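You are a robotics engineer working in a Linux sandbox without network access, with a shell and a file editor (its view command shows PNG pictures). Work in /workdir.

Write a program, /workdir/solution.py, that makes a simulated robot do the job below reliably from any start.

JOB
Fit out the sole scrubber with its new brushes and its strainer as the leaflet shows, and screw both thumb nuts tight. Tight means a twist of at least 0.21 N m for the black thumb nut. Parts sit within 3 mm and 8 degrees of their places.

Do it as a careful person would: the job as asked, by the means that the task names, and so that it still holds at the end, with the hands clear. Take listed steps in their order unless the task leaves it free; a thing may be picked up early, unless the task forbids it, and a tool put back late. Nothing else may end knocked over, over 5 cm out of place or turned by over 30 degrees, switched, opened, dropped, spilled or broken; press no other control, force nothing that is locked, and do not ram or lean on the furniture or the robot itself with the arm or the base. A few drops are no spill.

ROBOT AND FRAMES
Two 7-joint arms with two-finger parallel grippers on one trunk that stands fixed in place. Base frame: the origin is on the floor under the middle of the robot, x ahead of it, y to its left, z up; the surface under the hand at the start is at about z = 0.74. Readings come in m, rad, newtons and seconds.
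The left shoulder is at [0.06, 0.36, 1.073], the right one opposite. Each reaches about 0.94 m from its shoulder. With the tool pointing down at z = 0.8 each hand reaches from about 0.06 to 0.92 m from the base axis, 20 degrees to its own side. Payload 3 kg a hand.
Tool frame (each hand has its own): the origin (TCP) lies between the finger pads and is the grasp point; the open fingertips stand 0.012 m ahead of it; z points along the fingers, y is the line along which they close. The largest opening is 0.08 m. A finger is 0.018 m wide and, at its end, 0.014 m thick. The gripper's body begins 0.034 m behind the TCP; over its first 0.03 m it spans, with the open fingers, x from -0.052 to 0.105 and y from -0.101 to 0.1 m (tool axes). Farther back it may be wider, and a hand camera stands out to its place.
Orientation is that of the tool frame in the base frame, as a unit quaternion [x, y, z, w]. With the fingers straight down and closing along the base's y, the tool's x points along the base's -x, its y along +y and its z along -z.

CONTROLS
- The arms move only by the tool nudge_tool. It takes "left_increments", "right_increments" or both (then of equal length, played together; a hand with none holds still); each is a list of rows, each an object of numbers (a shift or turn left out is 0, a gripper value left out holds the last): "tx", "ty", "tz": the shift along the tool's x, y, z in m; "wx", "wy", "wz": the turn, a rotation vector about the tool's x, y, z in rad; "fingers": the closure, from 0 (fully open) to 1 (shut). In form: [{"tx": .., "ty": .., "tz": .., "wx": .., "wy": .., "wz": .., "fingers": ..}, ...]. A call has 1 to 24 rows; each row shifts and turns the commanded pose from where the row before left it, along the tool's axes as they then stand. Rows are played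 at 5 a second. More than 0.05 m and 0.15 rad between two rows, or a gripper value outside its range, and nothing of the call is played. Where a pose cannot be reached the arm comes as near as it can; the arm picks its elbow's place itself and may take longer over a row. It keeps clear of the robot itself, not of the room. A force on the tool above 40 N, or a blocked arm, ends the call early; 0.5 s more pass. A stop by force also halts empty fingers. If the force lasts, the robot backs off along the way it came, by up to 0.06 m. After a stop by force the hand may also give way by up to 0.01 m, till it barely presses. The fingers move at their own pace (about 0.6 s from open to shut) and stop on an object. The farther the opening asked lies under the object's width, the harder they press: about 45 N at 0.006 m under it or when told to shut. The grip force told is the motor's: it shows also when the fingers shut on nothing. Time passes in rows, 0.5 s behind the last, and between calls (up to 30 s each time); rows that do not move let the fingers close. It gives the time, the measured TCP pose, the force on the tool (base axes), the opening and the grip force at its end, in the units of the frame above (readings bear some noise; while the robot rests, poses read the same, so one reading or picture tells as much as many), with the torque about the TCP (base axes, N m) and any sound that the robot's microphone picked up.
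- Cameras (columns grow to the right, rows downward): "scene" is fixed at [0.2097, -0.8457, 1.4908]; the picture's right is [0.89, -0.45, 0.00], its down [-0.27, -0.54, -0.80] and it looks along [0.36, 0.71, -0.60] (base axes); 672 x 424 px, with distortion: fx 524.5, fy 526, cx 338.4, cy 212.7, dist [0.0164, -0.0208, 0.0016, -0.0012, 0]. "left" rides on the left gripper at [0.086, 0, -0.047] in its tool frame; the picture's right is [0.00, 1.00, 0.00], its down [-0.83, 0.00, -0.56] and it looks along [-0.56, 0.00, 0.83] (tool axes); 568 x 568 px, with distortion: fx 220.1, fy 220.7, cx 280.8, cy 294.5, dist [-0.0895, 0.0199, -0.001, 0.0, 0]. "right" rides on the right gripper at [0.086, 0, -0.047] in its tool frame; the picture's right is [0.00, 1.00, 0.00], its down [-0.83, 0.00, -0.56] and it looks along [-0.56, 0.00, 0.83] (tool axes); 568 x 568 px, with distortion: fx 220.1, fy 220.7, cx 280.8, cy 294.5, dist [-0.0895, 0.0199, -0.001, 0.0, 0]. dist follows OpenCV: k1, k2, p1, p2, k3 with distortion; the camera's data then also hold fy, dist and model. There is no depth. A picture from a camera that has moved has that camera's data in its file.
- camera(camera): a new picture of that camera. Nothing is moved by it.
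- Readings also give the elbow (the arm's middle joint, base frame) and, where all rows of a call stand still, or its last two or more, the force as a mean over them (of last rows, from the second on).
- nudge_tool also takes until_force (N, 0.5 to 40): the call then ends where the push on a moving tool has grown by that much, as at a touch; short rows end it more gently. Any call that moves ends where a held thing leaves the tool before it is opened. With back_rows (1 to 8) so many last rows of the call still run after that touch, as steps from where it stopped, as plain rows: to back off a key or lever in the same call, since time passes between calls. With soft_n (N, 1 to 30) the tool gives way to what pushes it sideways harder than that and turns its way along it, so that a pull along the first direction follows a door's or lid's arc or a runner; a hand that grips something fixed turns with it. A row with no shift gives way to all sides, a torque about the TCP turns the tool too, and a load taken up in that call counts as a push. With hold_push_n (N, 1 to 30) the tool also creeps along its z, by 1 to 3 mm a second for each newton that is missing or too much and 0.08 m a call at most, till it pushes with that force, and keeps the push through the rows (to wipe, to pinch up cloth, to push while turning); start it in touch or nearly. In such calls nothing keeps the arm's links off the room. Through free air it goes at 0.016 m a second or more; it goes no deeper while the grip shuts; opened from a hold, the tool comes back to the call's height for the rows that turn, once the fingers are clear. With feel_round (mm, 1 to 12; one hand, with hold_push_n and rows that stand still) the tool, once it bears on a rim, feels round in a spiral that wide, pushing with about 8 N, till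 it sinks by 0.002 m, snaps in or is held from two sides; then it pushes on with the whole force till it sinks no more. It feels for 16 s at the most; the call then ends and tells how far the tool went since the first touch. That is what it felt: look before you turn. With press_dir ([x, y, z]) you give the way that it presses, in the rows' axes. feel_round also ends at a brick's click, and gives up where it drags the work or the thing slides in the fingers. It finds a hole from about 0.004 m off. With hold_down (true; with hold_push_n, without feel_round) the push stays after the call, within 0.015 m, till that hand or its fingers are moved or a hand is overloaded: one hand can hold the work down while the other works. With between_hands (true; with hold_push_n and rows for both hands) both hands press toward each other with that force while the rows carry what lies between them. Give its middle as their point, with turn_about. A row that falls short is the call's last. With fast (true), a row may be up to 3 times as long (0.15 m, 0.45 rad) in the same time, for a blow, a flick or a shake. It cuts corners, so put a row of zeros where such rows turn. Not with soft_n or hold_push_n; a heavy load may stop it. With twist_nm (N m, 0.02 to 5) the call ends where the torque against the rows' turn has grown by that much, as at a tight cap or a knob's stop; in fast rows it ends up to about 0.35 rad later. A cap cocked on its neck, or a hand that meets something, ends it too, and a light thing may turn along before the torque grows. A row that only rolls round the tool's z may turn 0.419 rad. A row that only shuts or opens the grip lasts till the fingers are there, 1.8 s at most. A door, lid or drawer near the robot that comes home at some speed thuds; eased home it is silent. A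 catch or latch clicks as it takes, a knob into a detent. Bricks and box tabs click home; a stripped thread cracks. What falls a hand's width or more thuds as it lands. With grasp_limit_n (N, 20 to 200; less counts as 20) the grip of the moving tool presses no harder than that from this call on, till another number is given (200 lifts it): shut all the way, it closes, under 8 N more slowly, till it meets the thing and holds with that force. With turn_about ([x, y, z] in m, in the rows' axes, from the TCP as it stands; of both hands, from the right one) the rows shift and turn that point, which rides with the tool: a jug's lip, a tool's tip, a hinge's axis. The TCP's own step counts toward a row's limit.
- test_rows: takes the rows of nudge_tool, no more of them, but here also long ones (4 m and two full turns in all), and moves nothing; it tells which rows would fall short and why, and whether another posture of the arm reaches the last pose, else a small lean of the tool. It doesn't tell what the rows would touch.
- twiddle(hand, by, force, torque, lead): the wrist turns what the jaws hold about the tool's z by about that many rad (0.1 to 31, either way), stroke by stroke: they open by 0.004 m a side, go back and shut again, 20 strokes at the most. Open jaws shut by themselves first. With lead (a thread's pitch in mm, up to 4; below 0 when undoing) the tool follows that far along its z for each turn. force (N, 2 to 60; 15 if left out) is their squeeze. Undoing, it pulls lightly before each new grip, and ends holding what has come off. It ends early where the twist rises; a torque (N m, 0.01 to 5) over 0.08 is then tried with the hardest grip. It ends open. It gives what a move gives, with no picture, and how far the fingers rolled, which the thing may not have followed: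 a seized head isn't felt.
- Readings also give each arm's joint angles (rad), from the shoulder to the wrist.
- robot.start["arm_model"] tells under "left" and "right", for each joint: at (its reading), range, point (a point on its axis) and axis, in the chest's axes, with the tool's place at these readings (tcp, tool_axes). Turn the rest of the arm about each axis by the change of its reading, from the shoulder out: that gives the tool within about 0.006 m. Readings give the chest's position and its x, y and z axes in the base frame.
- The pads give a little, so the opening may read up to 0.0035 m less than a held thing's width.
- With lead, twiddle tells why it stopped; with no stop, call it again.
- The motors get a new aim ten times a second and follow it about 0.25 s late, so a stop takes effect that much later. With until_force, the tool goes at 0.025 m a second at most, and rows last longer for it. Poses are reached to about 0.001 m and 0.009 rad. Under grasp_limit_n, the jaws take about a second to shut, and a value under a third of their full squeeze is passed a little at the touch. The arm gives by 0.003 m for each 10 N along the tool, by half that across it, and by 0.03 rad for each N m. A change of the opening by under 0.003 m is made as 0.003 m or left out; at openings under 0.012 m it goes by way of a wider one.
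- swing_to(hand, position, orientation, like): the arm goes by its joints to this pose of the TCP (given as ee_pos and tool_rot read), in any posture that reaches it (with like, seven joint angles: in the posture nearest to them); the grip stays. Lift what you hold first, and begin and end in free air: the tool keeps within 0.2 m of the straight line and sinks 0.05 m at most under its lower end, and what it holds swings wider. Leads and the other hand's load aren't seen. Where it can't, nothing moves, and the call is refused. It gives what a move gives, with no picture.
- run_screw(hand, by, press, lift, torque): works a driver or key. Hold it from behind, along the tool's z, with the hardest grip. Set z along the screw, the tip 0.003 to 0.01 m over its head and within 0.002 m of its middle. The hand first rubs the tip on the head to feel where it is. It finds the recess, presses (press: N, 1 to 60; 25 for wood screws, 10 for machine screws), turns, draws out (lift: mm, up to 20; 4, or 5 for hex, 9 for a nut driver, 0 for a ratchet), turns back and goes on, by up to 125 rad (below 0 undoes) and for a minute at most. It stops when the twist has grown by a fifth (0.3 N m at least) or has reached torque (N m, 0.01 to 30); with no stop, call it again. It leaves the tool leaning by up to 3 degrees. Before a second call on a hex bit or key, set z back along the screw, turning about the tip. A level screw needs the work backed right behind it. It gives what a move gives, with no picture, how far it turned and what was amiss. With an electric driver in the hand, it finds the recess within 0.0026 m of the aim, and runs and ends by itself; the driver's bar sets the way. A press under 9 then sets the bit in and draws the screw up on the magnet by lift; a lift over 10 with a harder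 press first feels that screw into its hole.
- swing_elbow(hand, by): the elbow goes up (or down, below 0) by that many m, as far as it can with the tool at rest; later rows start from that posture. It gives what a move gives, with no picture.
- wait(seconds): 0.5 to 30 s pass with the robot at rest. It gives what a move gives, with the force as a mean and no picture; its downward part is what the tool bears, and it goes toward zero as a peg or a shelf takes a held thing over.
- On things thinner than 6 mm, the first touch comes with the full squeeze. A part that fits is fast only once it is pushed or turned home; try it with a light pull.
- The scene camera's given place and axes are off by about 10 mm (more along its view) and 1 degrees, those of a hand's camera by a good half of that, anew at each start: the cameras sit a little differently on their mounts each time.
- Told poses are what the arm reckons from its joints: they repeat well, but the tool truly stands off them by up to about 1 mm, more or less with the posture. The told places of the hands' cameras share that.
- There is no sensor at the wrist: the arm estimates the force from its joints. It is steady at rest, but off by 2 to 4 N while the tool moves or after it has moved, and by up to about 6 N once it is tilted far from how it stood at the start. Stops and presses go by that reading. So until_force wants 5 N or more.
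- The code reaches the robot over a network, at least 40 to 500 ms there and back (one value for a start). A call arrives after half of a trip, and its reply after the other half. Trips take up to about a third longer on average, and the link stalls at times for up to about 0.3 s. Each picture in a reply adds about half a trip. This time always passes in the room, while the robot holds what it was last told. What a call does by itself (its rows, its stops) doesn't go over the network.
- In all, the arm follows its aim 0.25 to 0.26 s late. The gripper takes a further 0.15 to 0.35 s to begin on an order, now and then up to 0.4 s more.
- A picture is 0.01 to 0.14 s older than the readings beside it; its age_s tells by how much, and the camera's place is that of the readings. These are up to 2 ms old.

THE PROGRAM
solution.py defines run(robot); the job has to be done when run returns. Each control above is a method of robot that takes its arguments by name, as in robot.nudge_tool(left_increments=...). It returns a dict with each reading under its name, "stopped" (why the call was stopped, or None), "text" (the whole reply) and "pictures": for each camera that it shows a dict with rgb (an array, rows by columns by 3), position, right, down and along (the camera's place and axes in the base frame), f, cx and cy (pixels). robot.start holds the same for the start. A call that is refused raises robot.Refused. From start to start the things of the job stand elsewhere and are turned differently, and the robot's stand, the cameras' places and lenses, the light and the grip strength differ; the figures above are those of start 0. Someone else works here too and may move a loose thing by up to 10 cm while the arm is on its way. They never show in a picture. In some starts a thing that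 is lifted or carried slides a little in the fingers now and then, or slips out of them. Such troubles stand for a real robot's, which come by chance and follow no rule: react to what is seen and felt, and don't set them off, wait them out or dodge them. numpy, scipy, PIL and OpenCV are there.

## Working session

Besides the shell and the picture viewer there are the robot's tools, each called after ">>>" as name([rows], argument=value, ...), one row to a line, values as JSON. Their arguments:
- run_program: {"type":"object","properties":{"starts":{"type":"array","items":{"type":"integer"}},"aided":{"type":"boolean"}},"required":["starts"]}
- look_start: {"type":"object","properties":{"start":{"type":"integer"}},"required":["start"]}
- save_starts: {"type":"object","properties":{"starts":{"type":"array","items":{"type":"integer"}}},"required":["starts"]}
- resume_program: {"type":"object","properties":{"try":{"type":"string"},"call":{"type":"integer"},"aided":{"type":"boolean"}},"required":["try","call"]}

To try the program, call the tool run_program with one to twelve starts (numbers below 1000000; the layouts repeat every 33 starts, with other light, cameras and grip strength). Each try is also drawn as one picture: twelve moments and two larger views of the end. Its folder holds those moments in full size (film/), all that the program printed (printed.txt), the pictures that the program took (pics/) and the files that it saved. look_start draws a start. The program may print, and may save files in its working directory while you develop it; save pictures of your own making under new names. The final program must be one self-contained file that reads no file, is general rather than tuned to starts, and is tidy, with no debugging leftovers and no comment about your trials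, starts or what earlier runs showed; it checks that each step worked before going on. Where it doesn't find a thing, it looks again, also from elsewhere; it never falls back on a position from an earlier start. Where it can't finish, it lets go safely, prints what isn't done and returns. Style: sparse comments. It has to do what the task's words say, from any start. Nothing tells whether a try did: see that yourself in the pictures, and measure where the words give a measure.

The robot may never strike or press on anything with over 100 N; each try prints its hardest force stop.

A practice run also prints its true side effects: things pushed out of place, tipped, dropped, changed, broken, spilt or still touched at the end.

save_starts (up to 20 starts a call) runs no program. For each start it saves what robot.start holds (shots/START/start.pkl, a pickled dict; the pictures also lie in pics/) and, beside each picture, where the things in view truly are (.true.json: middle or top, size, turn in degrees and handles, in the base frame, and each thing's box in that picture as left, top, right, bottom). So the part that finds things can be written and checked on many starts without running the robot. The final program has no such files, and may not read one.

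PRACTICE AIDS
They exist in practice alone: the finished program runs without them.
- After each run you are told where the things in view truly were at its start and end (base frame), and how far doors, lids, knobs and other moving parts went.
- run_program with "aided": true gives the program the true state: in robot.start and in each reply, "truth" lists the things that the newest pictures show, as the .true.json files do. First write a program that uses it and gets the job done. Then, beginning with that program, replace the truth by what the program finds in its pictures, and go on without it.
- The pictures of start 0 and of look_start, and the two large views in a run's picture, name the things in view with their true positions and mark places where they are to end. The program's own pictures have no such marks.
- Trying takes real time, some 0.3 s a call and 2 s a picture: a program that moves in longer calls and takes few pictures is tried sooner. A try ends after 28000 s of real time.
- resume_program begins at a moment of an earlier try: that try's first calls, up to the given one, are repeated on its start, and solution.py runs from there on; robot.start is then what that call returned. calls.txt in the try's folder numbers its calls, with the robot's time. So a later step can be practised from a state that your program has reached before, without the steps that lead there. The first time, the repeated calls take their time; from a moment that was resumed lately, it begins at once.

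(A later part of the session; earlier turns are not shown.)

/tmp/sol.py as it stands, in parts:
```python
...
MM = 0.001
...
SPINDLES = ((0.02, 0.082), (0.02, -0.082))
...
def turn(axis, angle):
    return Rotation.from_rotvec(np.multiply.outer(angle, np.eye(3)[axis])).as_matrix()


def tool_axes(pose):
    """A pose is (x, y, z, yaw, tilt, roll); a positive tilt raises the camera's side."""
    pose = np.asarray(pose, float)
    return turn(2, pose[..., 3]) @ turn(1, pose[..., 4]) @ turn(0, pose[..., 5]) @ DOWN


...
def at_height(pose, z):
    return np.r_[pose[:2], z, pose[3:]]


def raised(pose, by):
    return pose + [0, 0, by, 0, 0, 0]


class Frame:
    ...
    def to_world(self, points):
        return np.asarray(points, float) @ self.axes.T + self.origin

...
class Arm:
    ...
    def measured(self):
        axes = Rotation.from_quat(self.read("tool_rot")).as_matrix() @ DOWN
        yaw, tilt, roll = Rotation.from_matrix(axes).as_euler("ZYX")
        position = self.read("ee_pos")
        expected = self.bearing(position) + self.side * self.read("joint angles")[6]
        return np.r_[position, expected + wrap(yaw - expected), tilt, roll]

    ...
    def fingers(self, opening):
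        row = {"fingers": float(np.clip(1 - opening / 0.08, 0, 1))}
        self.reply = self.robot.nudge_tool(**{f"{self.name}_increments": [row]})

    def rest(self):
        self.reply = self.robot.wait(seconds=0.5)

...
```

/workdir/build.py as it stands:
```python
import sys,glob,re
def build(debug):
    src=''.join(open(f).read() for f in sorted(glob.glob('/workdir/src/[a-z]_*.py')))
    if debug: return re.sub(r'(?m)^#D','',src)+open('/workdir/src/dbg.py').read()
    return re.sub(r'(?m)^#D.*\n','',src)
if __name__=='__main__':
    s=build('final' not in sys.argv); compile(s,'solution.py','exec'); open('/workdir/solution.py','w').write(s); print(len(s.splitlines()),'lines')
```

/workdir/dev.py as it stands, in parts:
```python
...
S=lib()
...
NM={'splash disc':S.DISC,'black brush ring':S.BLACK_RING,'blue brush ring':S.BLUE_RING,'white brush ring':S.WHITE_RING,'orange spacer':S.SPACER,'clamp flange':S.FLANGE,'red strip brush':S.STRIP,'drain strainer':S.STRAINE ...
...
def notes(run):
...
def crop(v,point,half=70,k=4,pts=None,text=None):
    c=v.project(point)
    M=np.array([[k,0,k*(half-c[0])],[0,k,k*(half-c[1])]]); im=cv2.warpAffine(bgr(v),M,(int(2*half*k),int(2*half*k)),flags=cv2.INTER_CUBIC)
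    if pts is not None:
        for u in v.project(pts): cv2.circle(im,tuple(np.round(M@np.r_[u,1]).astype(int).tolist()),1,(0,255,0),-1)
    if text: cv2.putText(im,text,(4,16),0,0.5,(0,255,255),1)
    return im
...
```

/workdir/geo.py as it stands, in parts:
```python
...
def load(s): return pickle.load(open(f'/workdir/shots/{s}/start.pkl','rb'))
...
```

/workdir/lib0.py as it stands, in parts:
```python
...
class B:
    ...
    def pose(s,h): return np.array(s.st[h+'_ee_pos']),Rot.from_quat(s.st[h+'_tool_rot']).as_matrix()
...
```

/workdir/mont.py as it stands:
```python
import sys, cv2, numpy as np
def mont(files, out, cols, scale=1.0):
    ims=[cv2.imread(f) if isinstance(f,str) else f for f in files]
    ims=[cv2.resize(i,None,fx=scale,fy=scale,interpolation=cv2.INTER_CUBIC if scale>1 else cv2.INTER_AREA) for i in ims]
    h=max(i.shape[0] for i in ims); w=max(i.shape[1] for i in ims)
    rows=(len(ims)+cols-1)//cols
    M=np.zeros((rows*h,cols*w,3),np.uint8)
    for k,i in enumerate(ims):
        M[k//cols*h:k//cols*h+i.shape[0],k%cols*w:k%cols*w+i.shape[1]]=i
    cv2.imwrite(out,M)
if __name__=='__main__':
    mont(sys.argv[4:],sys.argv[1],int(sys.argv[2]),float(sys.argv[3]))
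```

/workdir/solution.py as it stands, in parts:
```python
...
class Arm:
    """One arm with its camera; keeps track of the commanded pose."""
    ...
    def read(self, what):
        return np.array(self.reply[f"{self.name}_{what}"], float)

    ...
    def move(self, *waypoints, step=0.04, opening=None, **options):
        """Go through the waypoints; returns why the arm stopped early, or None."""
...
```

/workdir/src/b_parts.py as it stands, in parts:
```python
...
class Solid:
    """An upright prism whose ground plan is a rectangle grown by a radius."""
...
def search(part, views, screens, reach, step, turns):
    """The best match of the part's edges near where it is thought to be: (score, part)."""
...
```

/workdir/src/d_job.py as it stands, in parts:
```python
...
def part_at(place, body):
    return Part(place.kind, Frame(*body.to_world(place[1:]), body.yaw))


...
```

```bash
cd /workdir && cat > a3.py <<'EOF'
from dev import *
import sys
NM['black thumb nut']=S.NUT
def tr(n,kind,near):
    c=[t for t in (n['truth'] or []) if NM.get(t['name']) is kind]
    if not c: return None
    t=min(c,key=lambda t:np.linalg.norm(np.array(t['centre'])-near))
    return t if np.linalg.norm(np.array(t['centre'])-near)<0.06 else None
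if __name__=='__main__':
  for run in sorted(glob.glob('runs/011_*')):
    ns=notes(run); print(run)
    for n in ns:
        if n.label=='pick':
            kind=n.part.kind; t=tr(n,kind,n.part.frame.origin); e=None if t is None else ((n.part.frame.origin-t['centre'])@S.turn(2,np.arctan2(n['view']['tool'][0,1]*-1,n['view']['tool'][1,1])))[:2]*1000
        if n.label=='grip':
            t=tr(n,kind,n['view']['tcp']); g=None if t is None else (np.array(t['centre'])-n['view']['tcp'])@n['view']['tool']*1000
        if n.label=='over':
            t=tr(n,kind,n['view']['tcp']); o=None if t is None else (np.array(t['centre'])-n['view']['tcp'])@n['view']['tool']*1000
            print('%4d %-8s'%(n.call,kind.name[:8]),'lookerr',None if e is None else e.round(1),'grip',None if g is None else g.round(1),'moved',None if g is None or o is None else (o-g).round(1), [ (k,v) for k,v in (t or {}).items() if k not in('name','centre','size','box','yaw','handles')][:3] if n.call<100 else '')
EOF
python a3.py | head -70; python -c "
from dev import *
n=[n for n in notes('011_start2') if n.label=='over'][-1]; print(n['truth'])"
```

```text
runs/011_start0
  91 strainer lookerr None grip None moved None []
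 115 red stri lookerr [-0.8  0.2] grip [35.1 -0.3 16.3] moved [-0.7  0.9 -0. ] 
 140 red stri lookerr [0.7 0.9] grip [33.5 -0.8 21.4] moved [0.1 0.2 0. ] 
 164 splash d lookerr [0.4 0.2] grip [ 1.1 -0.2  8.7] moved [-0.3 -0.1 -0.5] 
 189 splash d lookerr [-1.1 -0.2] grip [-3.3 -1.   8.4] moved [ 0.7  0.5 -0.8] 
 213 black ri lookerr [-0.8 -0.4] grip [-1.8 -0.6  3.7] moved [-0.  -0.2 -0.2] 
 238 black ri lookerr [2.  0.2] grip [ 5.1 -0.1  4.3] moved [-0.7  0.   0.2] 
 265 spacer   lookerr [ 1.1 -0.3] grip [ 1. -0.  6.] moved [-0.1 -0.1 -0. ] 
 290 spacer   lookerr [-0.6  1.3] grip [-1.7 -1.2  6. ] moved [-0.   1.4 -0.4] 
 314 blue rin lookerr [-0.7 -0.7] grip [-1.2 -0.3  2.7] moved [-1.  -0.2  0.4] 
 339 blue rin lookerr [1.6 0.5] grip [ 4.2 -0.3  4.4] moved [ 0.2  0.3 -0.4] 
 384 spacer   lookerr [ 0.7 -0.2] grip [0.8 0.3 7.4] moved [-0.1 -0.3  0.5] 
 409 spacer   lookerr [-0.8 -0. ] grip [-2.4  0.2  7.8] moved [ 0.3 -0.4  0.1] 
 433 white ri lookerr [-1.   0.5] grip [-1.5 -0.5  4.2] moved [-0.8  0.5 -0.5] 
 458 white ri lookerr [0.7 0.4] grip [1.3 0.2 5. ] moved [-0.8  0.4  0.4] 
 482 clamp fl lookerr [1.2 0.3] grip [ 1.9 -0.2  9. ] moved [ 0.2 -0.   0.3] 
 507 clamp fl lookerr [0.5 0.2] grip [-0.1 -0.2  6.1] moved [-0.5  0.1 -0.2] 
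 532 thumb nu lookerr None grip None moved None 
 559 thumb nu lookerr None grip None moved None 
runs/011_start1
  92 strainer lookerr None grip None moved None []
 116 red stri lookerr [-0.   0.1] grip [32.6  0.1 21.7] moved [0.5 0.1 0.1] 
 141 red stri lookerr [-1.1 -0.4] grip [-32.    0.5  28.4] moved [ 2.6 -2.   0.6] 
 166 splash d lookerr [1.1 0.5] grip [ 0.3 -0.2  9.3] moved [-0.3  0.3  0.3] 
 191 splash d lookerr [-1.1 -1. ] grip [-1.1  1.1  9.4] moved [ 0.1 -2.6  0.1] 
 216 black ri lookerr [-0.   0.4] grip [-0.4  0.4  5. ] moved [ 0.6 -0.8  0.4] 
 247 black ri lookerr [-1.6  0.8] grip [-3.  -1.   3.6] moved [ 0.8 -0.7  0.4] 
 271 spacer   lookerr [-0.5  1.8] grip [-2.3 -1.6  7.1] moved [ 0.1 -0.4  0.6] 
 296 spacer   lookerr [0.6 0.3] grip [-1.1 -0.8  7.1] moved [0.5 0.7 0.5] 
 372 blue rin lookerr [-0.1 -0.1] grip [-0.9 -0.3  5. ] moved [-0.   0.7  2.9] 
 397 blue rin lookerr [-1.8  1.6] grip [-3.4 -1.3  4.2] moved [1.  0.1 0.4] 
 422 spacer   lookerr [1.  0.2] grip [ 0.8 -0.3  8. ] moved [0.3 0.1 0.2] 
 448 spacer   lookerr [-0.1  0.1] grip [ 0.5 -0.2  8.6] moved [ 1.6  0.7 -0.6] 
 472 white ri lookerr [ 0.3 -0.2] grip [-0.6 -0.3  4.2] moved [ 0.1  0.6 -0.3] 
 497 white ri lookerr [-1.6  1.1] grip [-3.7 -1.   2.7] moved [ 0.7 -0.4  0.4] 
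 522 clamp fl lookerr [ 0.9 -0.1] grip [ 0.7 -0.2  8.4] moved [ 0.3  0.3 -0. ] 
 636 thumb nu lookerr None grip None moved None 
runs/011_start15
  91 strainer lookerr None grip None moved None []
 115 red stri lookerr [ 1.7 -2.3] grip [-27.    1.9  26. ] moved [-1.7 -0.1  0.7] 
 140 red stri lookerr [-0.5  1.2] grip [-28.8  -0.2  27.6] moved [ 0.  -0.2 -0.4] 
 164 splash d lookerr [-1.   0.1] grip [-2.2  0.1  9.4] moved [ 0.7 -0.7  0.4] 
 189 splash d lookerr [ 1.7 -0.9] grip [ 3.7  0.2 10.5] moved [-1.6  1.7  0.1] 
 213 black ri lookerr [ 0.4 -1.8] grip [1.1 1.4 4. ] moved [-0.4 -0.4  0.2] 
 238 black ri lookerr [-0.4  0.4] grip [-0.7 -0.1  4.9] moved [0.5 0.1 0.2] 
 262 spacer   lookerr [-0.2  0.3] grip [-0.9 -0.4  9. ] moved [-0.1  0.1 -0.9] 
 287 spacer   lookerr [ 0.3 -1.7] grip [2.6 1.6 8.3] moved [-0.1 -0.  -0.2] 
 312 blue rin lookerr [-1.1  0.1] grip [-1.   0.5  5.2] moved [-0.4 -1.2  0.3] 
 337 blue rin lookerr [-0.1 -2.1] grip [2.3 1.8 5.5] moved [-0.6 -0.5 -0.7] 
 363 spacer   lookerr [0.9 1.2] grip [ 1.  -1.6  7.2] moved [ 0.4  3.5 -0.2] 
 389 spacer   lookerr [1.1 1.3] grip [ 1.5 -1.5  6.7] moved [ 0.4  2.6 -0.5] 
 413 white ri lookerr [ 0.  -1.6] grip [1.  1.7 3.2] moved [-0.1  0.1 -0.6] 
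 438 white ri lookerr [-0.6 -0.4] grip [-0.8 -0.1  4.3] moved [-0.7  0.1  0.4] 
 463 clamp fl lookerr [ 1.  -1.9] grip [2.3 1.5 8.3] moved [-0.2  0.4 -0.6] 
 488 clamp fl lookerr [-0.1  0.3] grip [-0.8  0.1  7.2] moved [-0.6 -0.4 -0.1] 
 512 thumb nu lookerr None grip None moved None 
 539 thumb nu lookerr None grip None moved None 
runs/011_start2
  92 strainer lookerr None grip None moved None []
 116 red stri lookerr [ 0.1 -0. ] grip [-27.4   0.1  26.2] moved [-0.9  0.3  0.4] 
 204 red stri lookerr [ 0.7 -0.2] grip [-27.7   0.5  27.1] moved [-0.6 -0.5 -0. ] 
 245 red stri lookerr [-0.7 -0.4] grip [31.5  0.4 20.7] moved [-0.1 -0.4 -0.3] 
 275 splash d lookerr [-1.5 -0.8] grip [-1.3  0.5 10.1] moved [-0.  -0.3  0.2] 
 299 splash d lookerr [-1.7  0.4] grip [-2.  -0.   9.5] moved [ 0.6  0.1 -0.5] 
 330 black ri lookerr [1.8 0.6] grip [ 2.3 -0.4  3.2] moved [-0.1 -0.1 -0.3] 
 355 black ri lookerr [-0.8 -0.1] grip [-1.2  0.2  4.4] moved [-0.3 -0.5  0.3] 
 386 spacer   lookerr [1.6 1.2] grip [ 1.2 -1.   7.5] moved [ 0.5 -0.4  0.4] 
 411 spacer   lookerr [-0.5  0.4] grip [-0.6 -0.   8.1] moved [ 0.  -0.  -0.5] 
 435 blue rin lookerr [-0.6 -0.2] grip [-0.2 -0.   5.3] moved [ 0.1  0.8 -0.1] 
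[{'name': 'splash disc', 'centre': [0.635, -0.232, 0.797], 'size': [0.056, 0.053, 0.014], 'yaw': 117.0, 'tilt': 0, 'foot_top_z': [0.79, 0.804]}, {'name': 'black brush ring', 'centre': [0.635, -0.067, 0.814], 'size': [0.057, 0.057, 0.02], 'yaw': -174.0, 'tilt': 0, 'foot_top_z': [0.804, 0.824]}, {'name': 'orange spacer', 'centre': [0.635, -0.232, 0.831], 'size': [0.024, 0.023, 0.014], 'yaw': -63.0, 'tilt': 0, 'foot_top_z': [0.824, 0.838]}, {'name': 'blue brush ring', 'centre': [0.635, -0.068, 0.848], 'size': [0.057, 0.057, 0.02], 'yaw': 96.0, 'tilt': 0, 'foot_top_z': [0.838, 0.858]}, {'name': 'orange spacer', 'centre': [0.635, -0.068, 0.831], 'size': [0.024, 0.023, 0.014], 'yaw': 63.0, 'tilt': 0, 'foot_top_z': [0.824, 0.838]}, {'name': 'white brush ring', 'centre': [0.635, -0.067, 0.881], 'size': [0.057, 0.057, 0.02], 'yaw': -1.0, 'tilt': 0, 'foot_top_z': [0.871, 0.891]}, {'name': 'clamp flange', 'centre': [0.635, -0.067, 0.897], 'size': [0.04, 0.038, 0.012], 'yaw': 64.0, 'tilt': 0, 'foot_top_z': [0.891, 0.903]}, {'name': 'red strip brush', 'centre': [0.635, -0.125, 0.796], 'size': [0.03, 0.1, 0.034], 'yaw': -91.0, 'tilt': 0, 'foot_top_z': [0.779, 0.813]}, {'name': 'splash disc', 'centre': [0.635, -0.067, 0.797], 'size': [0.056, 0.053, 0.014], 'yaw': 50.0, 'tilt': 0, 'foot_top_z': [0.79, 0.804]}, {'name': 'black brush ring', 'centre': [0.635, -0.232, 0.814], 'size': [0.057, 0.057, 0.02], 'yaw': -83.0, 'tilt': 0, 'foot_top_z': [0.804, 0.824]}, {'name': 'orange spacer', 'centre': [0.635, -0.068, 0.864], 'size': [0.024, 0.023, 0.014], 'yaw': 92.0, 'tilt': 0, 'foot_top_z': [0.857, 0.871]}, {'name': 'blue brush ring', 'centre': [0.635, -0.231, 0.848], 'size': [0.057, 0.057, 0.02], 'yaw': 101.0, 'tilt': 0, 'foot_top_z': [0.838, 0.858]}, {'name': 'orange spacer', 'centre': [0.635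, -0.232, 0.865], 'size': [0.024, 0.023, 0.014], 'yaw': -128.0, 'tilt': 0, 'foot_top_z': [0.858, 0.872]}, {'name': 'white brush ring', 'centre': [0.635, -0.232, 0.882], 'size': [0.057, 0.057, 0.02], 'yaw': 122.0, 'tilt': 0, 'foot_top_z': [0.872, 0.892]}, {'name': 'clamp flange', 'centre': [0.635, -0.232, 0.898], 'size': [0.04, 0.038, 0.012], 'yaw': -21.0, 'tilt': 0, 'foot_top_z': [0.892, 0.904]}, {'name': 'red strip brush', 'centre': [0.634, -0.174, 0.796], 'size': [0.03, 0.1, 0.034], 'yaw': 90.0, 'tilt': 0, 'foot_top_z': [0.779, 0.813]}]Exception ignored on flushing sys.stdout:
BrokenPipeError: [Errno 32] Broken pipe
```

```bash
cd /workdir && cat > a4.py <<'EOF'
from a3 import *
import re
rows=[]
for run in sorted(glob.glob('runs/011_*')):
    ns=notes(run)
    last=[n for n in ns if n.label=='done']
    pts=np.array([t['centre'] for n in last for t in n['truth'] if t['name'] in NM and 'strip' not in t['name'] and t['centre'][2]>0.796 and t['tilt']<2])
    sp=[pts[pts[:,1]>pts[:,1].mean()].mean(0)[:2],pts[pts[:,1]<pts[:,1].mean()].mean(0)[:2]]
    print(run,np.round(sp,4).tolist())
    for i,n in enumerate(ns):
        if n.label=='pick':
            kind=n.part.kind; pk=n
        if n.label=='grip': g=n
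        if n.label=='over' and kind.round and kind not in(S.NUT,S.STRAINER):
            nin=ns[i+1]; 
            if nin.label!='in': continue
            tp=tr(pk,kind,pk.part.frame.origin); to=tr(n,kind,n['view']['tcp']); tg=tr(g,kind,g['view']['tcp'])
            if not(tp and to and tg): continue
            A=lambda n:S.turn(2,np.arctan2(-n['view']['tool'][0,1],n['view']['tool'][1,1]))
            look=(pk.part.frame.origin-tp['centre'])@A(pk)
            poseerr=(g['view']['tcp']-pk.part.frame.origin)@A(g)
            push=(np.array(tg['centre'])-tp['centre'])@A(g)
            hand=(np.array(to['centre'])-n['view']['tcp'])@A(n)
            k=np.argmin([np.linalg.norm(s-n['view']['tcp'][:2]) for s in sp])
            est=n.body.to_world([*S.SPINDLES[k],0]); berr=(est-np.r_[sp[k],0])@A(n)
            perr=(nin['view']['tcp']-est)@A(n)
            tilt=np.degrees(np.arcsin(n['view']['tool'][2,0]))
            pecks=ns[i+2].call-nin.call>12
            rows.append(np.r_[look[:2],poseerr[:2],push[:2],hand[:2],berr[:2],perr[:2],(hand+berr)[:2]]*1000)
            if pecks or abs(rows[-1][-2:]).max()>1.5: print('%4d %-6s %s %3d'%(n.call,kind.name[:6],n['pic'][-5:],tilt),' | '.join('%4.1f %4.1f'%tuple(r) for r in rows[-1].reshape(-1,2)),'PECK'*pecks)
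rows=np.array(rows); print('look, pose, push, hand, body, puterr, total'); print(rows.mean(0).round(1)); print(rows.std(0).round(1))
EOF
python a4.py
```

```text
runs/011_start0 [[0.685, 0.0821], [0.6849, -0.0817]]
 238 black  right -20  2.0  0.2 |  1.4 -0.5 |  0.0  0.0 | -2.6 -0.1 |  0.3 -0.4 |  2.0  0.2 | -2.3 -0.5 
 339 blue r right -19  1.6  0.5 |  1.0 -0.5 |  0.0  0.0 | -2.8 -0.0 |  0.1 -0.4 |  0.8  0.0 | -2.7 -0.5 PECK
runs/011_start1 [[0.6352, -0.0678], [0.6351, -0.2318]]
 422 spacer right   5  1.0  0.2 |  0.5 -0.1 |  0.0  0.0 | -1.8 -0.2 |  0.3  0.0 |  0.8  0.1 | -1.6 -0.2 
 497 white  _left   0 -1.6  1.1 | -2.3  1.2 | -0.4  0.9 |  3.0 -1.4 | -1.4  1.8 | -1.8  0.3 |  1.6  0.4 
runs/011_start15 [[0.635, 0.132], [0.6357, -0.032]]
 463 clamp  _left   0  1.0 -1.9 |  0.9  0.1 |  0.0  0.0 | -2.1  1.9 |  0.3 -1.0 |  1.1 -0.3 | -1.7  0.9 
runs/011_start2 [[0.635, -0.0674], [0.635, -0.2318]]
 466 blue r _left   0  1.3  0.8 |  0.9  0.2 |  0.0  0.0 | -4.2 -0.8 |  1.2  0.5 |  1.4  0.0 | -3.0 -0.3 PECK
 530 spacer right  15 -0.3 -0.5 | -0.0 -0.4 | -0.6 -0.8 | -0.1  0.0 | -0.0 -1.0 | -0.2  0.4 | -0.1 -0.9 PECK
 644 clamp  _left  -5  1.8  1.3 |  1.5  0.9 |  0.2  2.2 | -3.3 -1.4 |  1.1  0.7 |  0.8  0.1 | -2.2 -0.7 
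runs/011_start29 [[0.6353, 0.0323], [0.635, -0.132]]
 289 spacer _left   0  0.8  0.4 |  1.0  0.7 |  0.0  0.0 | -1.6 -1.3 |  0.4  2.0 |  1.4 -0.4 | -1.2  0.7 PECK
 357 blue r _left   0 -1.3  0.4 | -0.2  1.7 |  0.1  1.0 |  0.2 -0.5 |  0.4  1.6 |  0.7 -0.1 |  0.6  1.2 PECK
 394 spacer right   0  0.5 -0.2 | -2.1 -0.2 |  0.0  0.0 |  1.9  0.6 |  0.3 -0.4 | -1.1  0.2 |  2.1  0.2 PECK
runs/011_start4 [[0.635, 0.1321], [0.635, -0.0322]]
 218 splash _left   0  1.3  0.3 |  0.0  1.1 |  0.0  0.0 | -1.1 -1.2 |  1.6  1.1 |  0.6  0.2 |  0.5 -0.1 PECK
 482 white  _left   0  0.9  0.8 |  0.6  1.6 | -0.5  0.8 | -1.4 -0.6 |  1.6  1.1 |  0.3  0.4 |  0.2  0.4 PECK
look, pose, push, hand, body, puterr, total
[ 0.2  0.1 -0.1  0.1 -0.   0.1 -0.1 -0.1  0.1  0.   0.   0.1 -0.  -0.1]
[1.  0.8 0.9 0.7 0.2 0.7 1.5 0.8 0.9 0.9 0.8 0.5 1.  0.6]
```

```bash
cd /workdir && cat > a5.py <<'EOF'
from a3 import *
ims=[]
for r in ('011_start2',):
    ns=[n for n in notes(r) if 'pic' in n and 690<n.call<940 and n.label in('pick','grip','lost')][:10]
    for n in ns:
        if n.label=='pick': ims.append(crop(n.v,n.part.frame.origin+0.01*S.UP,35,5.5,None,n.label+str(n.call)))
        elif n.label=='lost': ims.append(cv2.resize(bgr(n.v),(385,385)))
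        else: ims.append(crop(n.v,n.v.tcp-0.01*S.UP,70,2.75,None,n.label+str(n.call)))
for n in notes('011_start1'):
    if n.label=='lost':
        print(n.call,[(t['name'],t['centre'],t['tilt']) for t in n['truth'] if 'blue' in t['name']])
        if n.call<330: ims.append(cv2.resize(bgr(n.v),(385,385)))
mont(ims,'v/a.png',5)
import pickle
st=pickle.load(open('shots/0/start.pkl','rb')); m=st['arm_model']['left']
for k in m: print(k,m[k])
EOF
python a5.py; cat runs/011_start1/log.txt | sed -n '/^50[0-9]/,/^584/p' | cut -c1-200
```

```text
320 [('blue brush ring', [0.512, 0.029, 0.75], 0), ('blue brush ring', [0.593, -0.396, 0.75], 0)]
547 [('blue brush ring', [0.636, -0.067, 0.848], 0), ('blue brush ring', [0.636, -0.232, 0.848], 0)]
663 [('blue brush ring', [0.636, -0.067, 0.848], 0), ('blue brush ring', [0.636, -0.232, 0.848], 0)]
715 [('blue brush ring', [0.636, -0.067, 0.848], 0), ('blue brush ring', [0.636, -0.232, 0.848], 0)]
767 [('blue brush ring', [0.636, -0.067, 0.848], 0), ('blue brush ring', [0.636, -0.232, 0.848], 0)]
at [0.10437, -0.07679, 0.11973, 2.10033, 0.01187, 1.11788, 0.21886]
range [[-2.86234, 2.86234], [-1.72788, 1.72788], [-2.86234, 2.86234], [0.10472, 3.03687], [-2.86234, 2.86234], [-0.57596, 3.12414], [-3.64774, 2.07694]]
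point [[0.06, 0.36, 0.0], [0.06, 0.36, 0.0], [0.0359, 0.3625, 0.3151], [0.1161, 0.3442, 0.3213], [0.4881, 0.2605, 0.2273], [0.4881, 0.2605, 0.2273], [0.574, 0.2413, 0.1203]]
axis [[0.0, 0.0, -1.0], [0.1041, 0.9946, 0.0], [0.0762, -0.008, -0.9971], [0.2218, 0.9751, 0.0092], [-0.8775, 0.1955, 0.438], [0.2167, 0.9762, -0.0016], [0.0008, 0.0015, 1.0]]
slides [False, False, False, False, False, False, False]
tcp [0.5739, 0.2411, 0.0203]
tool_axes [[-1.0, -0.0005, 0.0008], [-0.0005, 1.0, -0.0015], [-0.0008, -0.0015, -1.0]]
500  in (0, 0) False [-1.022, -0.869, -0.308, -1.967, 3.985, -0.352] [-0.5, -0.2, 2.0]
507  seated 0.17 [-0.4, -0.2]
507 clamp flange right 0.0 [0.773, -0.465, 0.754, 0.0, 0.0, 0.0] [0.636, -0.232, 0.906, 0.0, 0.0, 0.0] Place
511  look 0.47 [-0.2, 1.1]
518  gap 1.4 [-0.1, -0.1, 0.8, 4.7, 2.2, 1.8]
522  body [-0.1, -0.5] -0.0001 gap 1.4
525  in (0, 0) False [0.141, 0.362, 0.126, -1.903, -2.002, -1.998] [0.9, 1.3, 1.3]
532  seated 0.45 [-0.2, 0.3]
532 clamp flange left 0.0 [0.772, 0.329, 0.754, 0.0, 0.0, 0.0] [0.634, -0.066, 0.906, -0.175, 0.0, -0.0] Place
536  look 0.49 [0.7, 0.3]
543  gap 1.4 [-0.2, 0.8, -0.408, 2.689, 0.0, 0.0]
545 travel stopped the arm fell short [0.649, -0.026, 0.979, -0.172, -0.002, 0.002] [0.634, -0.066, 0.98, -0.175, 0.0, -0.0]
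545  carry stopped the arm fell short 0.0389 [0.649, -0.026, 0.979, -0.172, -0.002, 0.002]
584 survey 2 of 3
```

View /workdir/v/a.png

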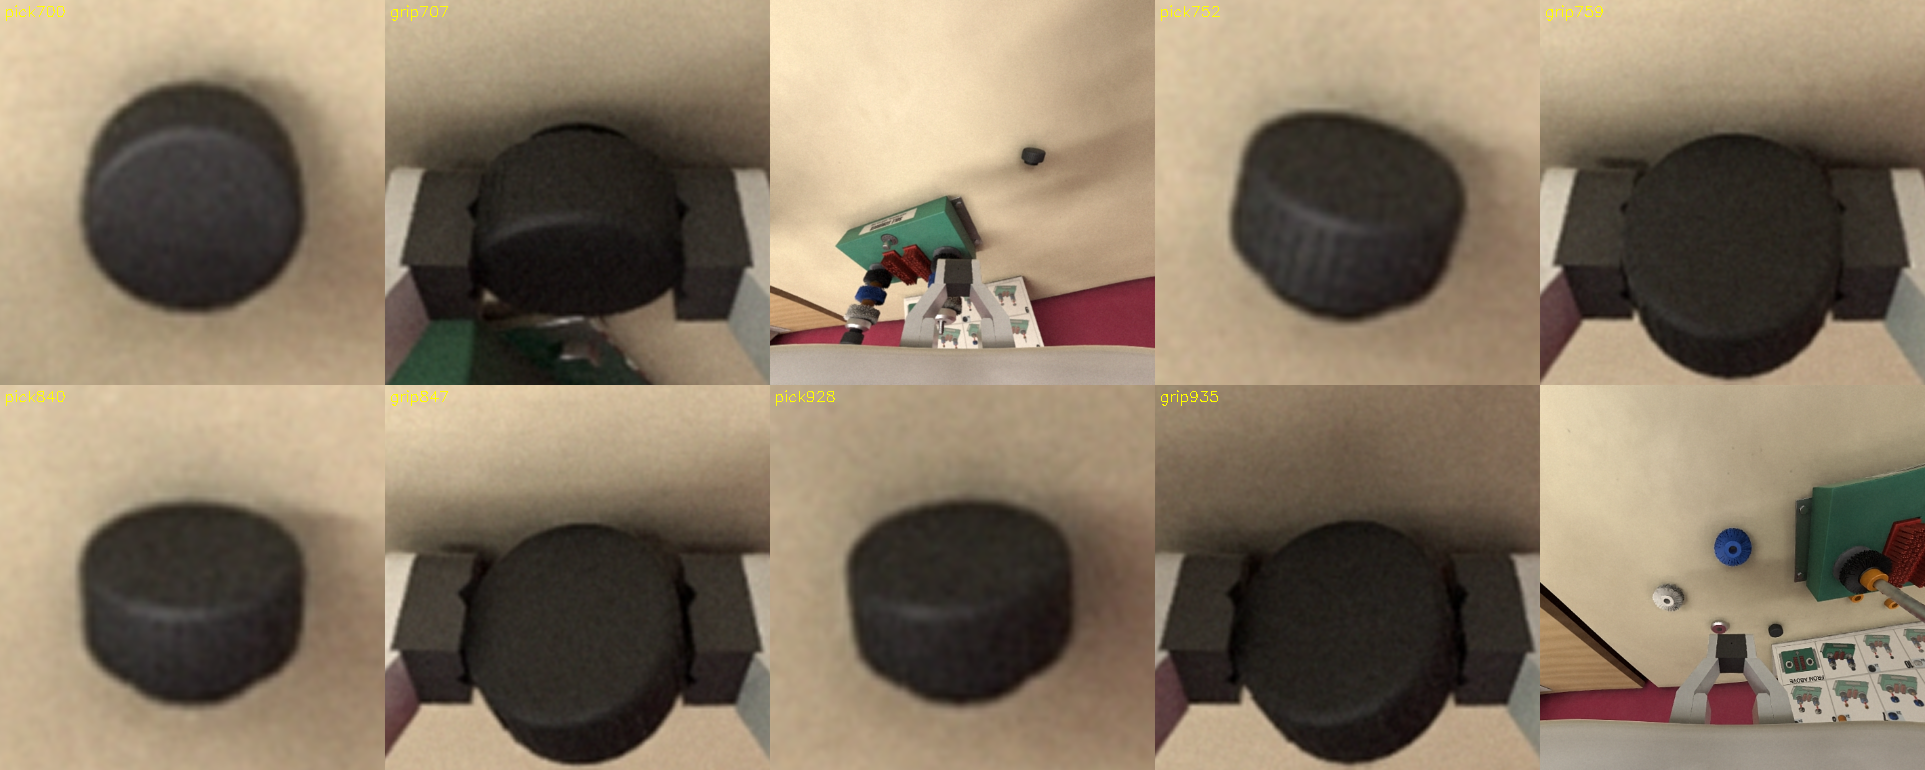

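```bash
cd /workdir && cat > mkexp.py <<'EOF'
import sys
from build import build
s=build(True)+open(sys.argv[1]).read(); compile(s,'x','exec'); open('/workdir/solution.py','w').write(s)
EOF
cat > /tmp/e.py <<'EOF'
def run(robot):
    print(robot.start['text'])
    a=Arm(robot,'left'); print(a.pose)
    goal=np.array([0.634,-0.066,0.98,-0.175,0,0])
    print(robot.test_rows(left_increments=a.rows(np.array([a.pose,goal])))['text'])
    print(a.move(goal)); print(a.reply['text'])
EOF
python mkexp.py /tmp/e.py
```

```text
(no output)
```

>>> resume_program(try="011_start1", call=545)

```text
start 1: the program ran to its end; ended at 1024 s after 2 calls; force stops 0; side effects: scrubber flange0 is still touched; picture: runs/012_start1/film.png
truly, at the start (base frame, m): splash disc middle [0.684, 0.032, 0.747], turned 176.0 degrees; black brush ring middle [0.473, 0.153, 0.75], turned 92.0 degrees; orange spacer middle [0.785, -0.076, 0.747], turned 8.0 degrees; blue brush ring middle [0.512, 0.029, 0.75], turned -40.0 degrees; orange spacer middle [0.631, 0.284, 0.747], turned -126.0 degrees; white brush ring middle [0.658, 0.133, 0.75], turned 54.0 degrees; clamp flange middle [0.773, 0.328, 0.746], turned 12.0 degrees; red strip brush middle [0.792, 0.03, 0.757], turned -165.0 degrees; splash disc middle [0.467, -0.078, 0.747], turned 175.0 degrees; black brush ring middle [0.44, -0.474, 0.75], turned 145.0 degrees; orange spacer middle [0.743, -0.169, 0.747], turned -65.0 degrees; blue brush ring middle [0.594, -0.399, 0.75], turned 143.0 degrees; orange spacer middle [0.806, -0.184, 0.747], turned -96.0 degrees; white brush ring middle [0.665, -0.538, 0.75], turned -52.0 degrees; clamp flange middle [0.772, -0.464, 0.746], turned 1.0 degrees; red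 strip brush middle [0.703, -0.377, 0.757], turned 125.0 degrees
truly, at the end (base frame, m): splash disc middle [0.635, -0.068, 0.797], turned -103.0 degrees; black brush ring middle [0.635, -0.068, 0.814], turned 105.0 degrees; orange spacer middle [0.635, -0.068, 0.865], turned 74.0 degrees; blue brush ring middle [0.636, -0.067, 0.848], turned -18.0 degrees; orange spacer middle [0.635, -0.068, 0.831], turned -122.0 degrees; white brush ring middle [0.635, -0.068, 0.882], turned 65.0 degrees; clamp flange middle [0.649, -0.027, 0.972], turned 14.0 degrees; red strip brush middle [0.635, -0.124, 0.796], turned -90.0 degrees; splash disc middle [0.635, -0.232, 0.797], turned 173.0 degrees; black brush ring middle [0.635, -0.231, 0.814], turned 157.0 degrees; orange spacer middle [0.635, -0.232, 0.864], turned 137.0 degrees; blue brush ring middle [0.636, -0.232, 0.848], turned 164.0 degrees; orange spacer middle [0.635, -0.232, 0.831], turned -64.0 degrees; white brush ring middle [0.635, -0.232, 0.881], turned -42.0 degrees; clamp flange middle [0.635, -0.232, 0.897], turned 12.0 degrees; red strip brush middle [0.636, -0.175, 0.796], turned 90.0 degrees
time_s: 1022.7
left_ee_pos: [0.6487, -0.0264, 0.9791]
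left_tool_rot: [0.086, 0.996, 0.001, 0.001]
left_contact_force: [-0.4, 2.7, 0.6]
left_wrist_torque: [-0.16, 0.18, 0.24]
left_finger_gap: 0.0389
left_grasp_force: 23.1
left_joint angles: [2.857, -1.295, -1.597, 1.415, -1.297, 1.588, 0.958]
left_elbow: [0.3752, 0.366, 1.1569]
left hand out of reach, approached as far as the arm can: row 16 (row 16: joint 1 at its end (1 is at the shoulder); short by 0.004 m and 0.0 rad)
right_ee_pos: [0.3606, -0.5602, 1.0405]
right_tool_rot: [0.0, 1.0, 0.0, -0.002]
right_contact_force: [-0.4, 0.5, 1.1]
right_wrist_torque: [-0.41, 0.0, 0.08]
right_finger_gap: 0.0799
right_grasp_force: 0.1
right_joint angles: [-2.522, 1.138, 2.112, 2.606, -0.901, 1.452, 0.164]
right_elbow: [-0.118, -0.5741, 1.2439]
left joints allow a turn about the tool's z of: [4.538, -1.047]
chest position: [-0.0004, 0.0001, 1.073]
chest axes: [[1.0, 0.0, 0.0002], [0.0, 1.0, 0.0], [-0.0002, 0.0, 1.0]]
[ 0.649 -0.026  0.979 -0.172 -0.002  0.002]
left hand would fall short: row 1 (row 1: joint 1 at its end (1 is at the shoulder); short by 0.042 m and 0.0 rad; another posture of the arm reaches the last pose)
the arm fell short
time_s: 1024.2
left_ee_pos: [0.6487, -0.0268, 0.9793]
left_tool_rot: [0.087, 0.996, 0.001, 0.002]
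left_contact_force: [-0.4, 2.1, 0.9]
left_wrist_torque: [-0.14, 0.19, 0.15]
left_finger_gap: 0.0389
left_grasp_force: 23.3
left_joint angles: [2.857, -1.314, -1.576, 1.415, -1.321, 1.604, 0.96]
left_elbow: [0.377, 0.3659, 1.1519]
left hand out of reach, approached as far as the arm can: row 1 (row 1: joint 1 at its end (1 is at the shoulder); short by 0.006 m and 0.0 rad)
right_ee_pos: [0.3605, -0.5604, 1.0406]
right_tool_rot: [0.0, 1.0, 0.0, -0.002]
right_contact_force: [0.1, 1.6, 0.1]
right_wrist_torque: [-0.54, -0.01, 0.02]
right_finger_gap: 0.0799
right_grasp_force: 0.1
right_joint angles: [-2.522, 1.138, 2.112, 2.606, -0.901, 1.452, 0.164]
right_elbow: [-0.118, -0.5741, 1.2439]
left joints allow a turn about the tool's z of: [4.538, -1.047]
chest position: [-0.0004, -0.0, 1.073]
chest axes: [[1.0, 0.0, 0.0001], [0.0, 1.0, 0.0001], [-0.0001, -0.0001, 1.0]]
```

```bash
cd /workdir && grep -n "^20[0-9]\|^21[0-9]" runs/011_start15/log.txt | cut -c1-200; grep -h twiddle runs/011_start{0,15,4}/log.txt | cut -c1-150; cat > /tmp/e.py <<'EOF'
def run(robot):
    st=robot.start
    a=Arm(robot,'left' if st['left_finger_gap']<0.07 else 'right'); print(a.name,a.pose,a.read('grasp_force'))
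    def raw(d,**o):
        p=a.measured(); t=tool_axes(p).T@np.array(d)*MM
        n=max(1,int(np.abs(d).max()//4))
        a.reply=robot.nudge_tool(**{a.name+'_increments':[dict(tx=t[0]/n,ty=t[1]/n,tz=t[2]/n)]*n},**o); return (a.measured()-p0)[:3]*1000
    p0=a.measured()
    for ax in (0,1):
        out=[]
        for s in [1]*5+[-1]*10+[1]*5: out.append(raw(np.eye(3)[ax]*0.4*s)[ax])
        print(ax,np.round(out,1))
    for d in (-20,-20,-4,4,20,20): print(d,raw([0,0,d],until_force=8).round(1),a.read('contact_force'))
    a.pose=a.measured()
    for off in ((3,0),(0,3),(-3,-2),(5,0)):
        aim=np.r_[0.635+off[0]*MM,0.132+off[1]*MM,0.94,p0[3:]]
        a.move(aim); s=a.move(at_height(aim,0.89),step=0.004,until_force=8); print(off,'touch',a.measured()[:3].round(4))
        t=a.reply['time_s']
        a.reply=robot.nudge_tool(**{a.name+'_increments':[{}]*3},hold_push_n=8,feel_round=5); a.pose=a.measured()
        print(a.reply['time_s']-t,a.pose[:3].round(4),a.read('contact_force'),a.reply['stopped'],[l for l in a.reply['text'].splitlines() if not l.startswith(('left_','right_','chest','time','left joints','right joints'))])
        a.move(at_height(a.pose,0.94),step=0.01)
EOF
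python mkexp.py /tmp/e.py
```

```text
35:202  look 0.42 [0.0, -1.1]
36:209  gap -0.8 [0.1, -0.1, 0.106, 1.255, 0.378, 1.964]
37:213  body [-0.2, 0.1] 0.0006 gap -0.8
38:216  in (0, 0) False [0.445, -0.263, 0.406, -0.36, 0.174, 1.993] [0.1, 1.2, -0.4]
538  twiddle None 17.628 [-0.529, 0.717, -2.168] [-0.51, 0.08, -0.03]
539  twiddle None 15.359 [-0.4, 0.5, -4.8] [-0.68, 0.13, 0.1]
540  twiddle the twist at the wrist rose to the torque asked for 7.016 [-0.2, -0.1, -5.5] [-0.28, 0.35, 0.08]
565  twiddle None 19.722 [0.087, -1.244, -2.47] [0.03, -0.03, -0.03]
566  twiddle None 15.708 [0.187, -1.344, -3.77] [0.07, -0.05, 0.05]
567  twiddle the twist at the wrist rose to the torque asked for 4.328 [-0.013, -0.844, -2.77] [-0.25, -0.21, -0.06]
518  twiddle None 17.628 [0.41, 0.639, -2.513] [-0.04, -0.1, -0.03]
519  twiddle None 15.708 [0.5, 0.9, -4.9] [-0.01, 0.12, -0.05]
520  twiddle the twist at the wrist rose to the torque asked for 6.353 [0.3, 0.5, -5.4] [0.05, 0.0, -0.15]
545  twiddle None 19.722 [-1.101, 0.257, -3.494] [-0.25, 0.06, -0.1]
546  twiddle None 15.708 [-1.0, 0.2, -5.7] [-0.1, 0.14, 0.04]
547  twiddle the twist at the wrist rose to the torque asked for 4.538 [-0.9, 0.2, -7.3] [-0.1, 0.19, -0.11]
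612  twiddle None 19.722 [-1.899, -0.347, -1.722] [0.09, 0.13, 0.25]
613  twiddle None 15.708 [-1.3, -0.6, -4.6] [0.16, 0.3, 0.28]
614  twiddle the twist at the wrist rose to the torque asked for 4.346 [-1.7, -0.7, -5.4] [0.23, 0.2, 0.23]
729  twiddle None 17.628 [0.27, 0.101, -3.37] [0.1, 0.13, 0.09]
730  twiddle None 15.708 [-0.1, 0.9, -6.7] [0.15, 0.09, 0.19]
731  twiddle the twist at the wrist rose to the torque asked for 6.964 [-0.4, 0.5, -8.7] [0.07, 0.13, 0.1]
```

>>> resume_program(try="011_start15", call=213)

```text
start 15: the program ran to its end; ended at 533 s after 62 calls; force stops 1, the hardest at 40 N; side effects: scrubber stiff0 is still touched; picture: runs/013_start15/film.png
truly, at the start (base frame, m): splash disc middle [0.624, 0.251, 0.747], turned 8.0 degrees; black brush ring middle [0.481, 0.2, 0.75], turned 29.0 degrees; orange spacer middle [0.746, 0.131, 0.747], turned 74.0 degrees; blue brush ring middle [0.884, 0.404, 0.75], turned 53.0 degrees; orange spacer middle [0.509, 0.113, 0.747], turned -77.0 degrees; white brush ring middle [0.512, 0.312, 0.75], turned 7.0 degrees; clamp flange middle [0.711, 0.348, 0.746], turned 134.0 degrees; red strip brush middle [0.889, 0.494, 0.757], turned 82.0 degrees; splash disc middle [0.497, -0.107, 0.747], turned 63.0 degrees; black brush ring middle [0.859, -0.216, 0.75], turned 21.0 degrees; orange spacer middle [0.759, 0.053, 0.747], turned 160.0 degrees; blue brush ring middle [0.491, -0.273, 0.75], turned 54.0 degrees; orange spacer middle [0.616, -0.154, 0.747], turned -63.0 degrees; white brush ring middle [0.744, -0.198, 0.75], turned 104.0 degrees; clamp flange middle [0.663, -0.283, 0.746], turned 3.0 degrees; red strip brush middle [0.779, -0.068, 0.757], turned -63.0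 degrees
truly, at the end (base frame, m): splash disc middle [0.635, 0.132, 0.797], turned 66.0 degrees; black brush ring middle [0.636, 0.132, 0.936], turned 39.0 degrees; orange spacer middle [0.746, 0.131, 0.747], turned 74.0 degrees; blue brush ring middle [0.884, 0.404, 0.75], turned 53.0 degrees; orange spacer middle [0.509, 0.113, 0.747], turned -77.0 degrees; white brush ring middle [0.512, 0.312, 0.75], turned 7.0 degrees; clamp flange middle [0.711, 0.348, 0.746], turned 134.0 degrees; red strip brush middle [0.635, 0.075, 0.796], turned 90.0 degrees; splash disc middle [0.636, -0.032, 0.797], turned 75.0 degrees; black brush ring middle [0.859, -0.216, 0.75], turned 21.0 degrees; orange spacer middle [0.759, 0.053, 0.747], turned 160.0 degrees; blue brush ring middle [0.491, -0.273, 0.75], turned 54.0 degrees; orange spacer middle [0.616, -0.154, 0.747], turned -63.0 degrees; white brush ring middle [0.744, -0.198, 0.75], turned 104.0 degrees; clamp flange middle [0.663, -0.283, 0.746], turned 3.0 degrees; red strip brush middle [0.634, 0.025, 0.796], turned -90.0 degrees
left [ 0.636  0.131  0.98  -0.18   0.004 -0.002] 26.3
0 [ 0.   0.   1.6  1.5  2.5  1.7  1.7  1.7  0.2  0.2 -0.5 -0.5 -0.5 -1.5 -1.5 -1.5 -1.4 -0.4 -0.4  0.4]
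1 [ 0.3  0.3  1.1  1.1  1.9  0.7  0.8  0.8  0.2  0.2  0.2 -1.3 -1.3 -2.3 -2.3 -2.3 -1.4 -1.5 -1.5  0.2]
-20 [  0.    0.  -20.1] [ 0.2  0.3 -1.3]
-20 [  0.2   0.  -39.8] [ 0.8  0.8 -1.2]
-4 [  0.3  -0.1 -44. ] [-0.3  1.  -0.2]
4 [  0.2  -0.1 -40.3] [ 0.2  0.5 -1.4]
20 [ -0.2   0.3 -20.3] [-0.3 -0.3 -1. ]
20 [ 0.  -0.6  0.3] [-0.2  0.1 -1.2]
(3, 0) touch [0.638 0.132 0.918]
6.2999999999999545 [0.636 0.131 0.884] [-1.   0.6  1.3] stopped in row 3 (left hand): it sank and bears again, or is held from two sides; the commanded pose is now the measured one ['the left tool went since the first touch: [-0.0024, -0.0011, -0.0341]', 'stopped in row 3 (left hand): it sank and bears again, or is held from two sides; the commanded pose is now the measured one']
(0, 3) touch [0.635 0.136 0.932]
6.699999999999989 [0.635 0.131 0.884] [-0.5  1.9 -1.1] stopped in row 3 (left hand): the force on the tool passed its limit at 40 N (the readings are from after the stop); the commanded pose is now the measured one ['the left tool went since the first touch: [0.0, -0.0038, -0.0479]', 'stops so far: 1, the hardest at 40 N', 'stopped in row 3 (left hand): the force on the tool passed its limit at 40 N (the readings are from after the stop); the commanded pose is now the measured one']
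(-3, -2) touch [0.632 0.13  0.932]
7.2000000000000455 [0.636 0.131 0.884] [-0.6  0.1  0.6] stopped in row 3 (left hand): it sank and bears again, or is held from two sides; the commanded pose is now the measured one ['the left tool went since the first touch: [0.0026, 0.0009, -0.0341]', 'stops so far: 1, the hardest at 40 N', 'stopped in row 3 (left hand): it sank and bears again, or is held from two sides; the commanded pose is now the measured one']
(5, 0) touch [0.64  0.132 0.932]
6.900000000000091 [0.636 0.131 0.884] [-1.   1.   0.3] stopped in row 3 (left hand): it sank and bears again, or is held from two sides; the commanded pose is now the measured one ['the left tool went since the first touch: [-0.0041, -0.0011, -0.0481]', 'stops so far: 1, the hardest at 40 N', 'stopped in row 3 (left hand): it sank and bears again, or is held from two sides; the commanded pose is now the measured one']
```

```bash
cd /workdir && cat > a6.py <<'EOF'
from a3 import *
import collections
sc=collections.defaultdict(list); neg=collections.defaultdict(list)
for run in sorted(glob.glob('runs/011_*')):
    ns=notes(run); prev={}
    for i,n in enumerate(ns):
        if n.label=='pick': kind=n.part.kind
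        if n.label=='grip':
            t=tr(n,kind,n['view']['tcp']); g=None if t is None else (np.array(t['centre'])-n['view']['tcp'])@n['view']['tool']*1000
        if n.label in('over','in'):
            t=tr(n,kind,n['view']['tcp']); o=None if t is None else (np.array(t['centre'])-n['view']['tcp'])@n['view']['tool']*1000
            if o is not None and g is not None and (np.abs(o-g)[[0,2]].max()>1.8 or t['tilt']>2): print(run,n.call,n.label,kind.name,(o-g).round(1),t['tilt'])
        if n.label=='done':
            p=S.part_at(n.place,n.body); deck=S.Solid(0,-0.05,0,S.BODY_HALF,n.body)
            s,q=S.search(p,[n.v],[deck] if n.place.z<0 else [],0.004,0.0005,np.zeros(1))
            sc[kind.name].append((s,*((q.frame.origin-p.frame.origin)[:2]*1000)))
            key=n.place[1:3]
            if key in prev:
                s,q=S.search(p,[prev[key].v],[],0.003,0.0005,np.zeros(1)); neg[kind.name].append(s)
            prev[key]=n
for k,v in sc.items():
    v=np.array(v); print(k,np.sort(v[:,0]).round(2),'off',np.abs(v[:,1:]).max(0).round(1),'neg',np.sort(neg[k])[-3:].round(2))
EOF
python a6.py
```

```text
runs/011_start1 141 over red strip brush [ 2.6 -2.   0.6] 1
runs/011_start1 372 over blue ring [-0.   0.7  2.9] 0
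runs/011_start1 377 in blue ring [0.1 0.  2.4] 0
runs/011_start15 120 in red strip brush [-2.6  0.6 -3.1] 6
runs/011_start2 121 in red strip brush [0.7 0.7 4.4] 2
runs/011_start2 466 over blue ring [2.2 0.4 0.3] 0
runs/011_start29 362 in blue ring [ 2.1  0.1 -0.4] 0
strainer [0.41 0.43 0.43 0.44 0.48 0.54] off [1. 1.] neg []
red strip brush [0.42 0.48 0.53 0.54 0.61 0.62 0.62 0.62 0.64 0.66 0.67 0.7 ] off [2.  0.5] neg []
splash disc [0.47 0.49 0.5  0.52 0.52 0.52 0.53 0.53 0.53 0.53 0.53 0.54] off [0.5 1. ] neg []
black ring [0.28 0.31 0.31 0.31 0.31 0.31 0.32 0.32 0.32 0.33 0.35 0.36] off [2. 1.] neg [0.16 0.17 0.18]
spacer [0.44 0.46 0.47 0.48 0.49 0.49 0.49 0.49 0.49 0.49 0.49 0.5  0.5  0.51 0.51 0.51 0.52 0.52 0.52 0.52 0.52 0.53 0.53 0.54] off [1. 1.] neg [0.22 0.22 0.23]
blue ring [0.29 0.29 0.3  0.31 0.32 0.32 0.32 0.32 0.33 0.34 0.34 0.35] off [1. 1.] neg [0.12 0.12 0.16]
white ring [0.26 0.26 0.28 0.28 0.3  0.3  0.31 0.32 0.33 0.34 0.36 0.37] off [1.5 1.5] neg [0.08 0.09 0.14]
clamp flange [0.45 0.45 0.46 0.47 0.48 0.48 0.48 0.48 0.5  0.5  0.52] off [0.5 0.5] neg [0.11 0.12 0.13]
thumb nut [0.49 0.49 0.49 0.49 0.51 0.51 0.51 0.52 0.53 0.53] off [1.5 1. ] neg [0.17 0.2  0.24]
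```

```bash
cd /workdir && cat > /tmp/e.py <<'EOF'
def run(robot):
    a=Arm(robot,'left')
    def extra(r): return [l for l in r['text'].splitlines() if not l.startswith(('left_','right_','chest','time','left joints','right joints'))]
    def nut():
        r=robot.camera(camera='left'); return [(t['centre'],t['yaw']) for t in r['truth'] if 'nut' in t['name'] and t['centre'][1]>0.1]
    print(robot.start['text'][-300:]); print(nut(), a.read('joint angles')[6])
    a.reply=robot.nudge_tool(left_increments=[dict(wz=-0.3)]*4); print(a.read('wrist_torque'))
    a.reply=robot.nudge_tool(left_increments=[dict(wz=0.05)]*4);a.rest(); print('free',a.read('wrist_torque'))
    a.fingers(0); a.rest(); print('grip',a.read('wrist_torque'),a.read('grasp_force'),nut())
    for k in range(14):
        a.reply=robot.nudge_tool(left_increments=[dict(wz=0.02)]*2+[{}]*3); print(k,a.read('joint angles')[6],a.read('wrist_torque')[2],a.gap,nut(),extra(a.reply))
    a.fingers(0.045); a.rest(); print('open',a.read('wrist_torque'),nut())
    a.move(raised(a.measured(),0.0))
EOF
python mkexp.py /tmp/e.py
```

```text
(no output)
```

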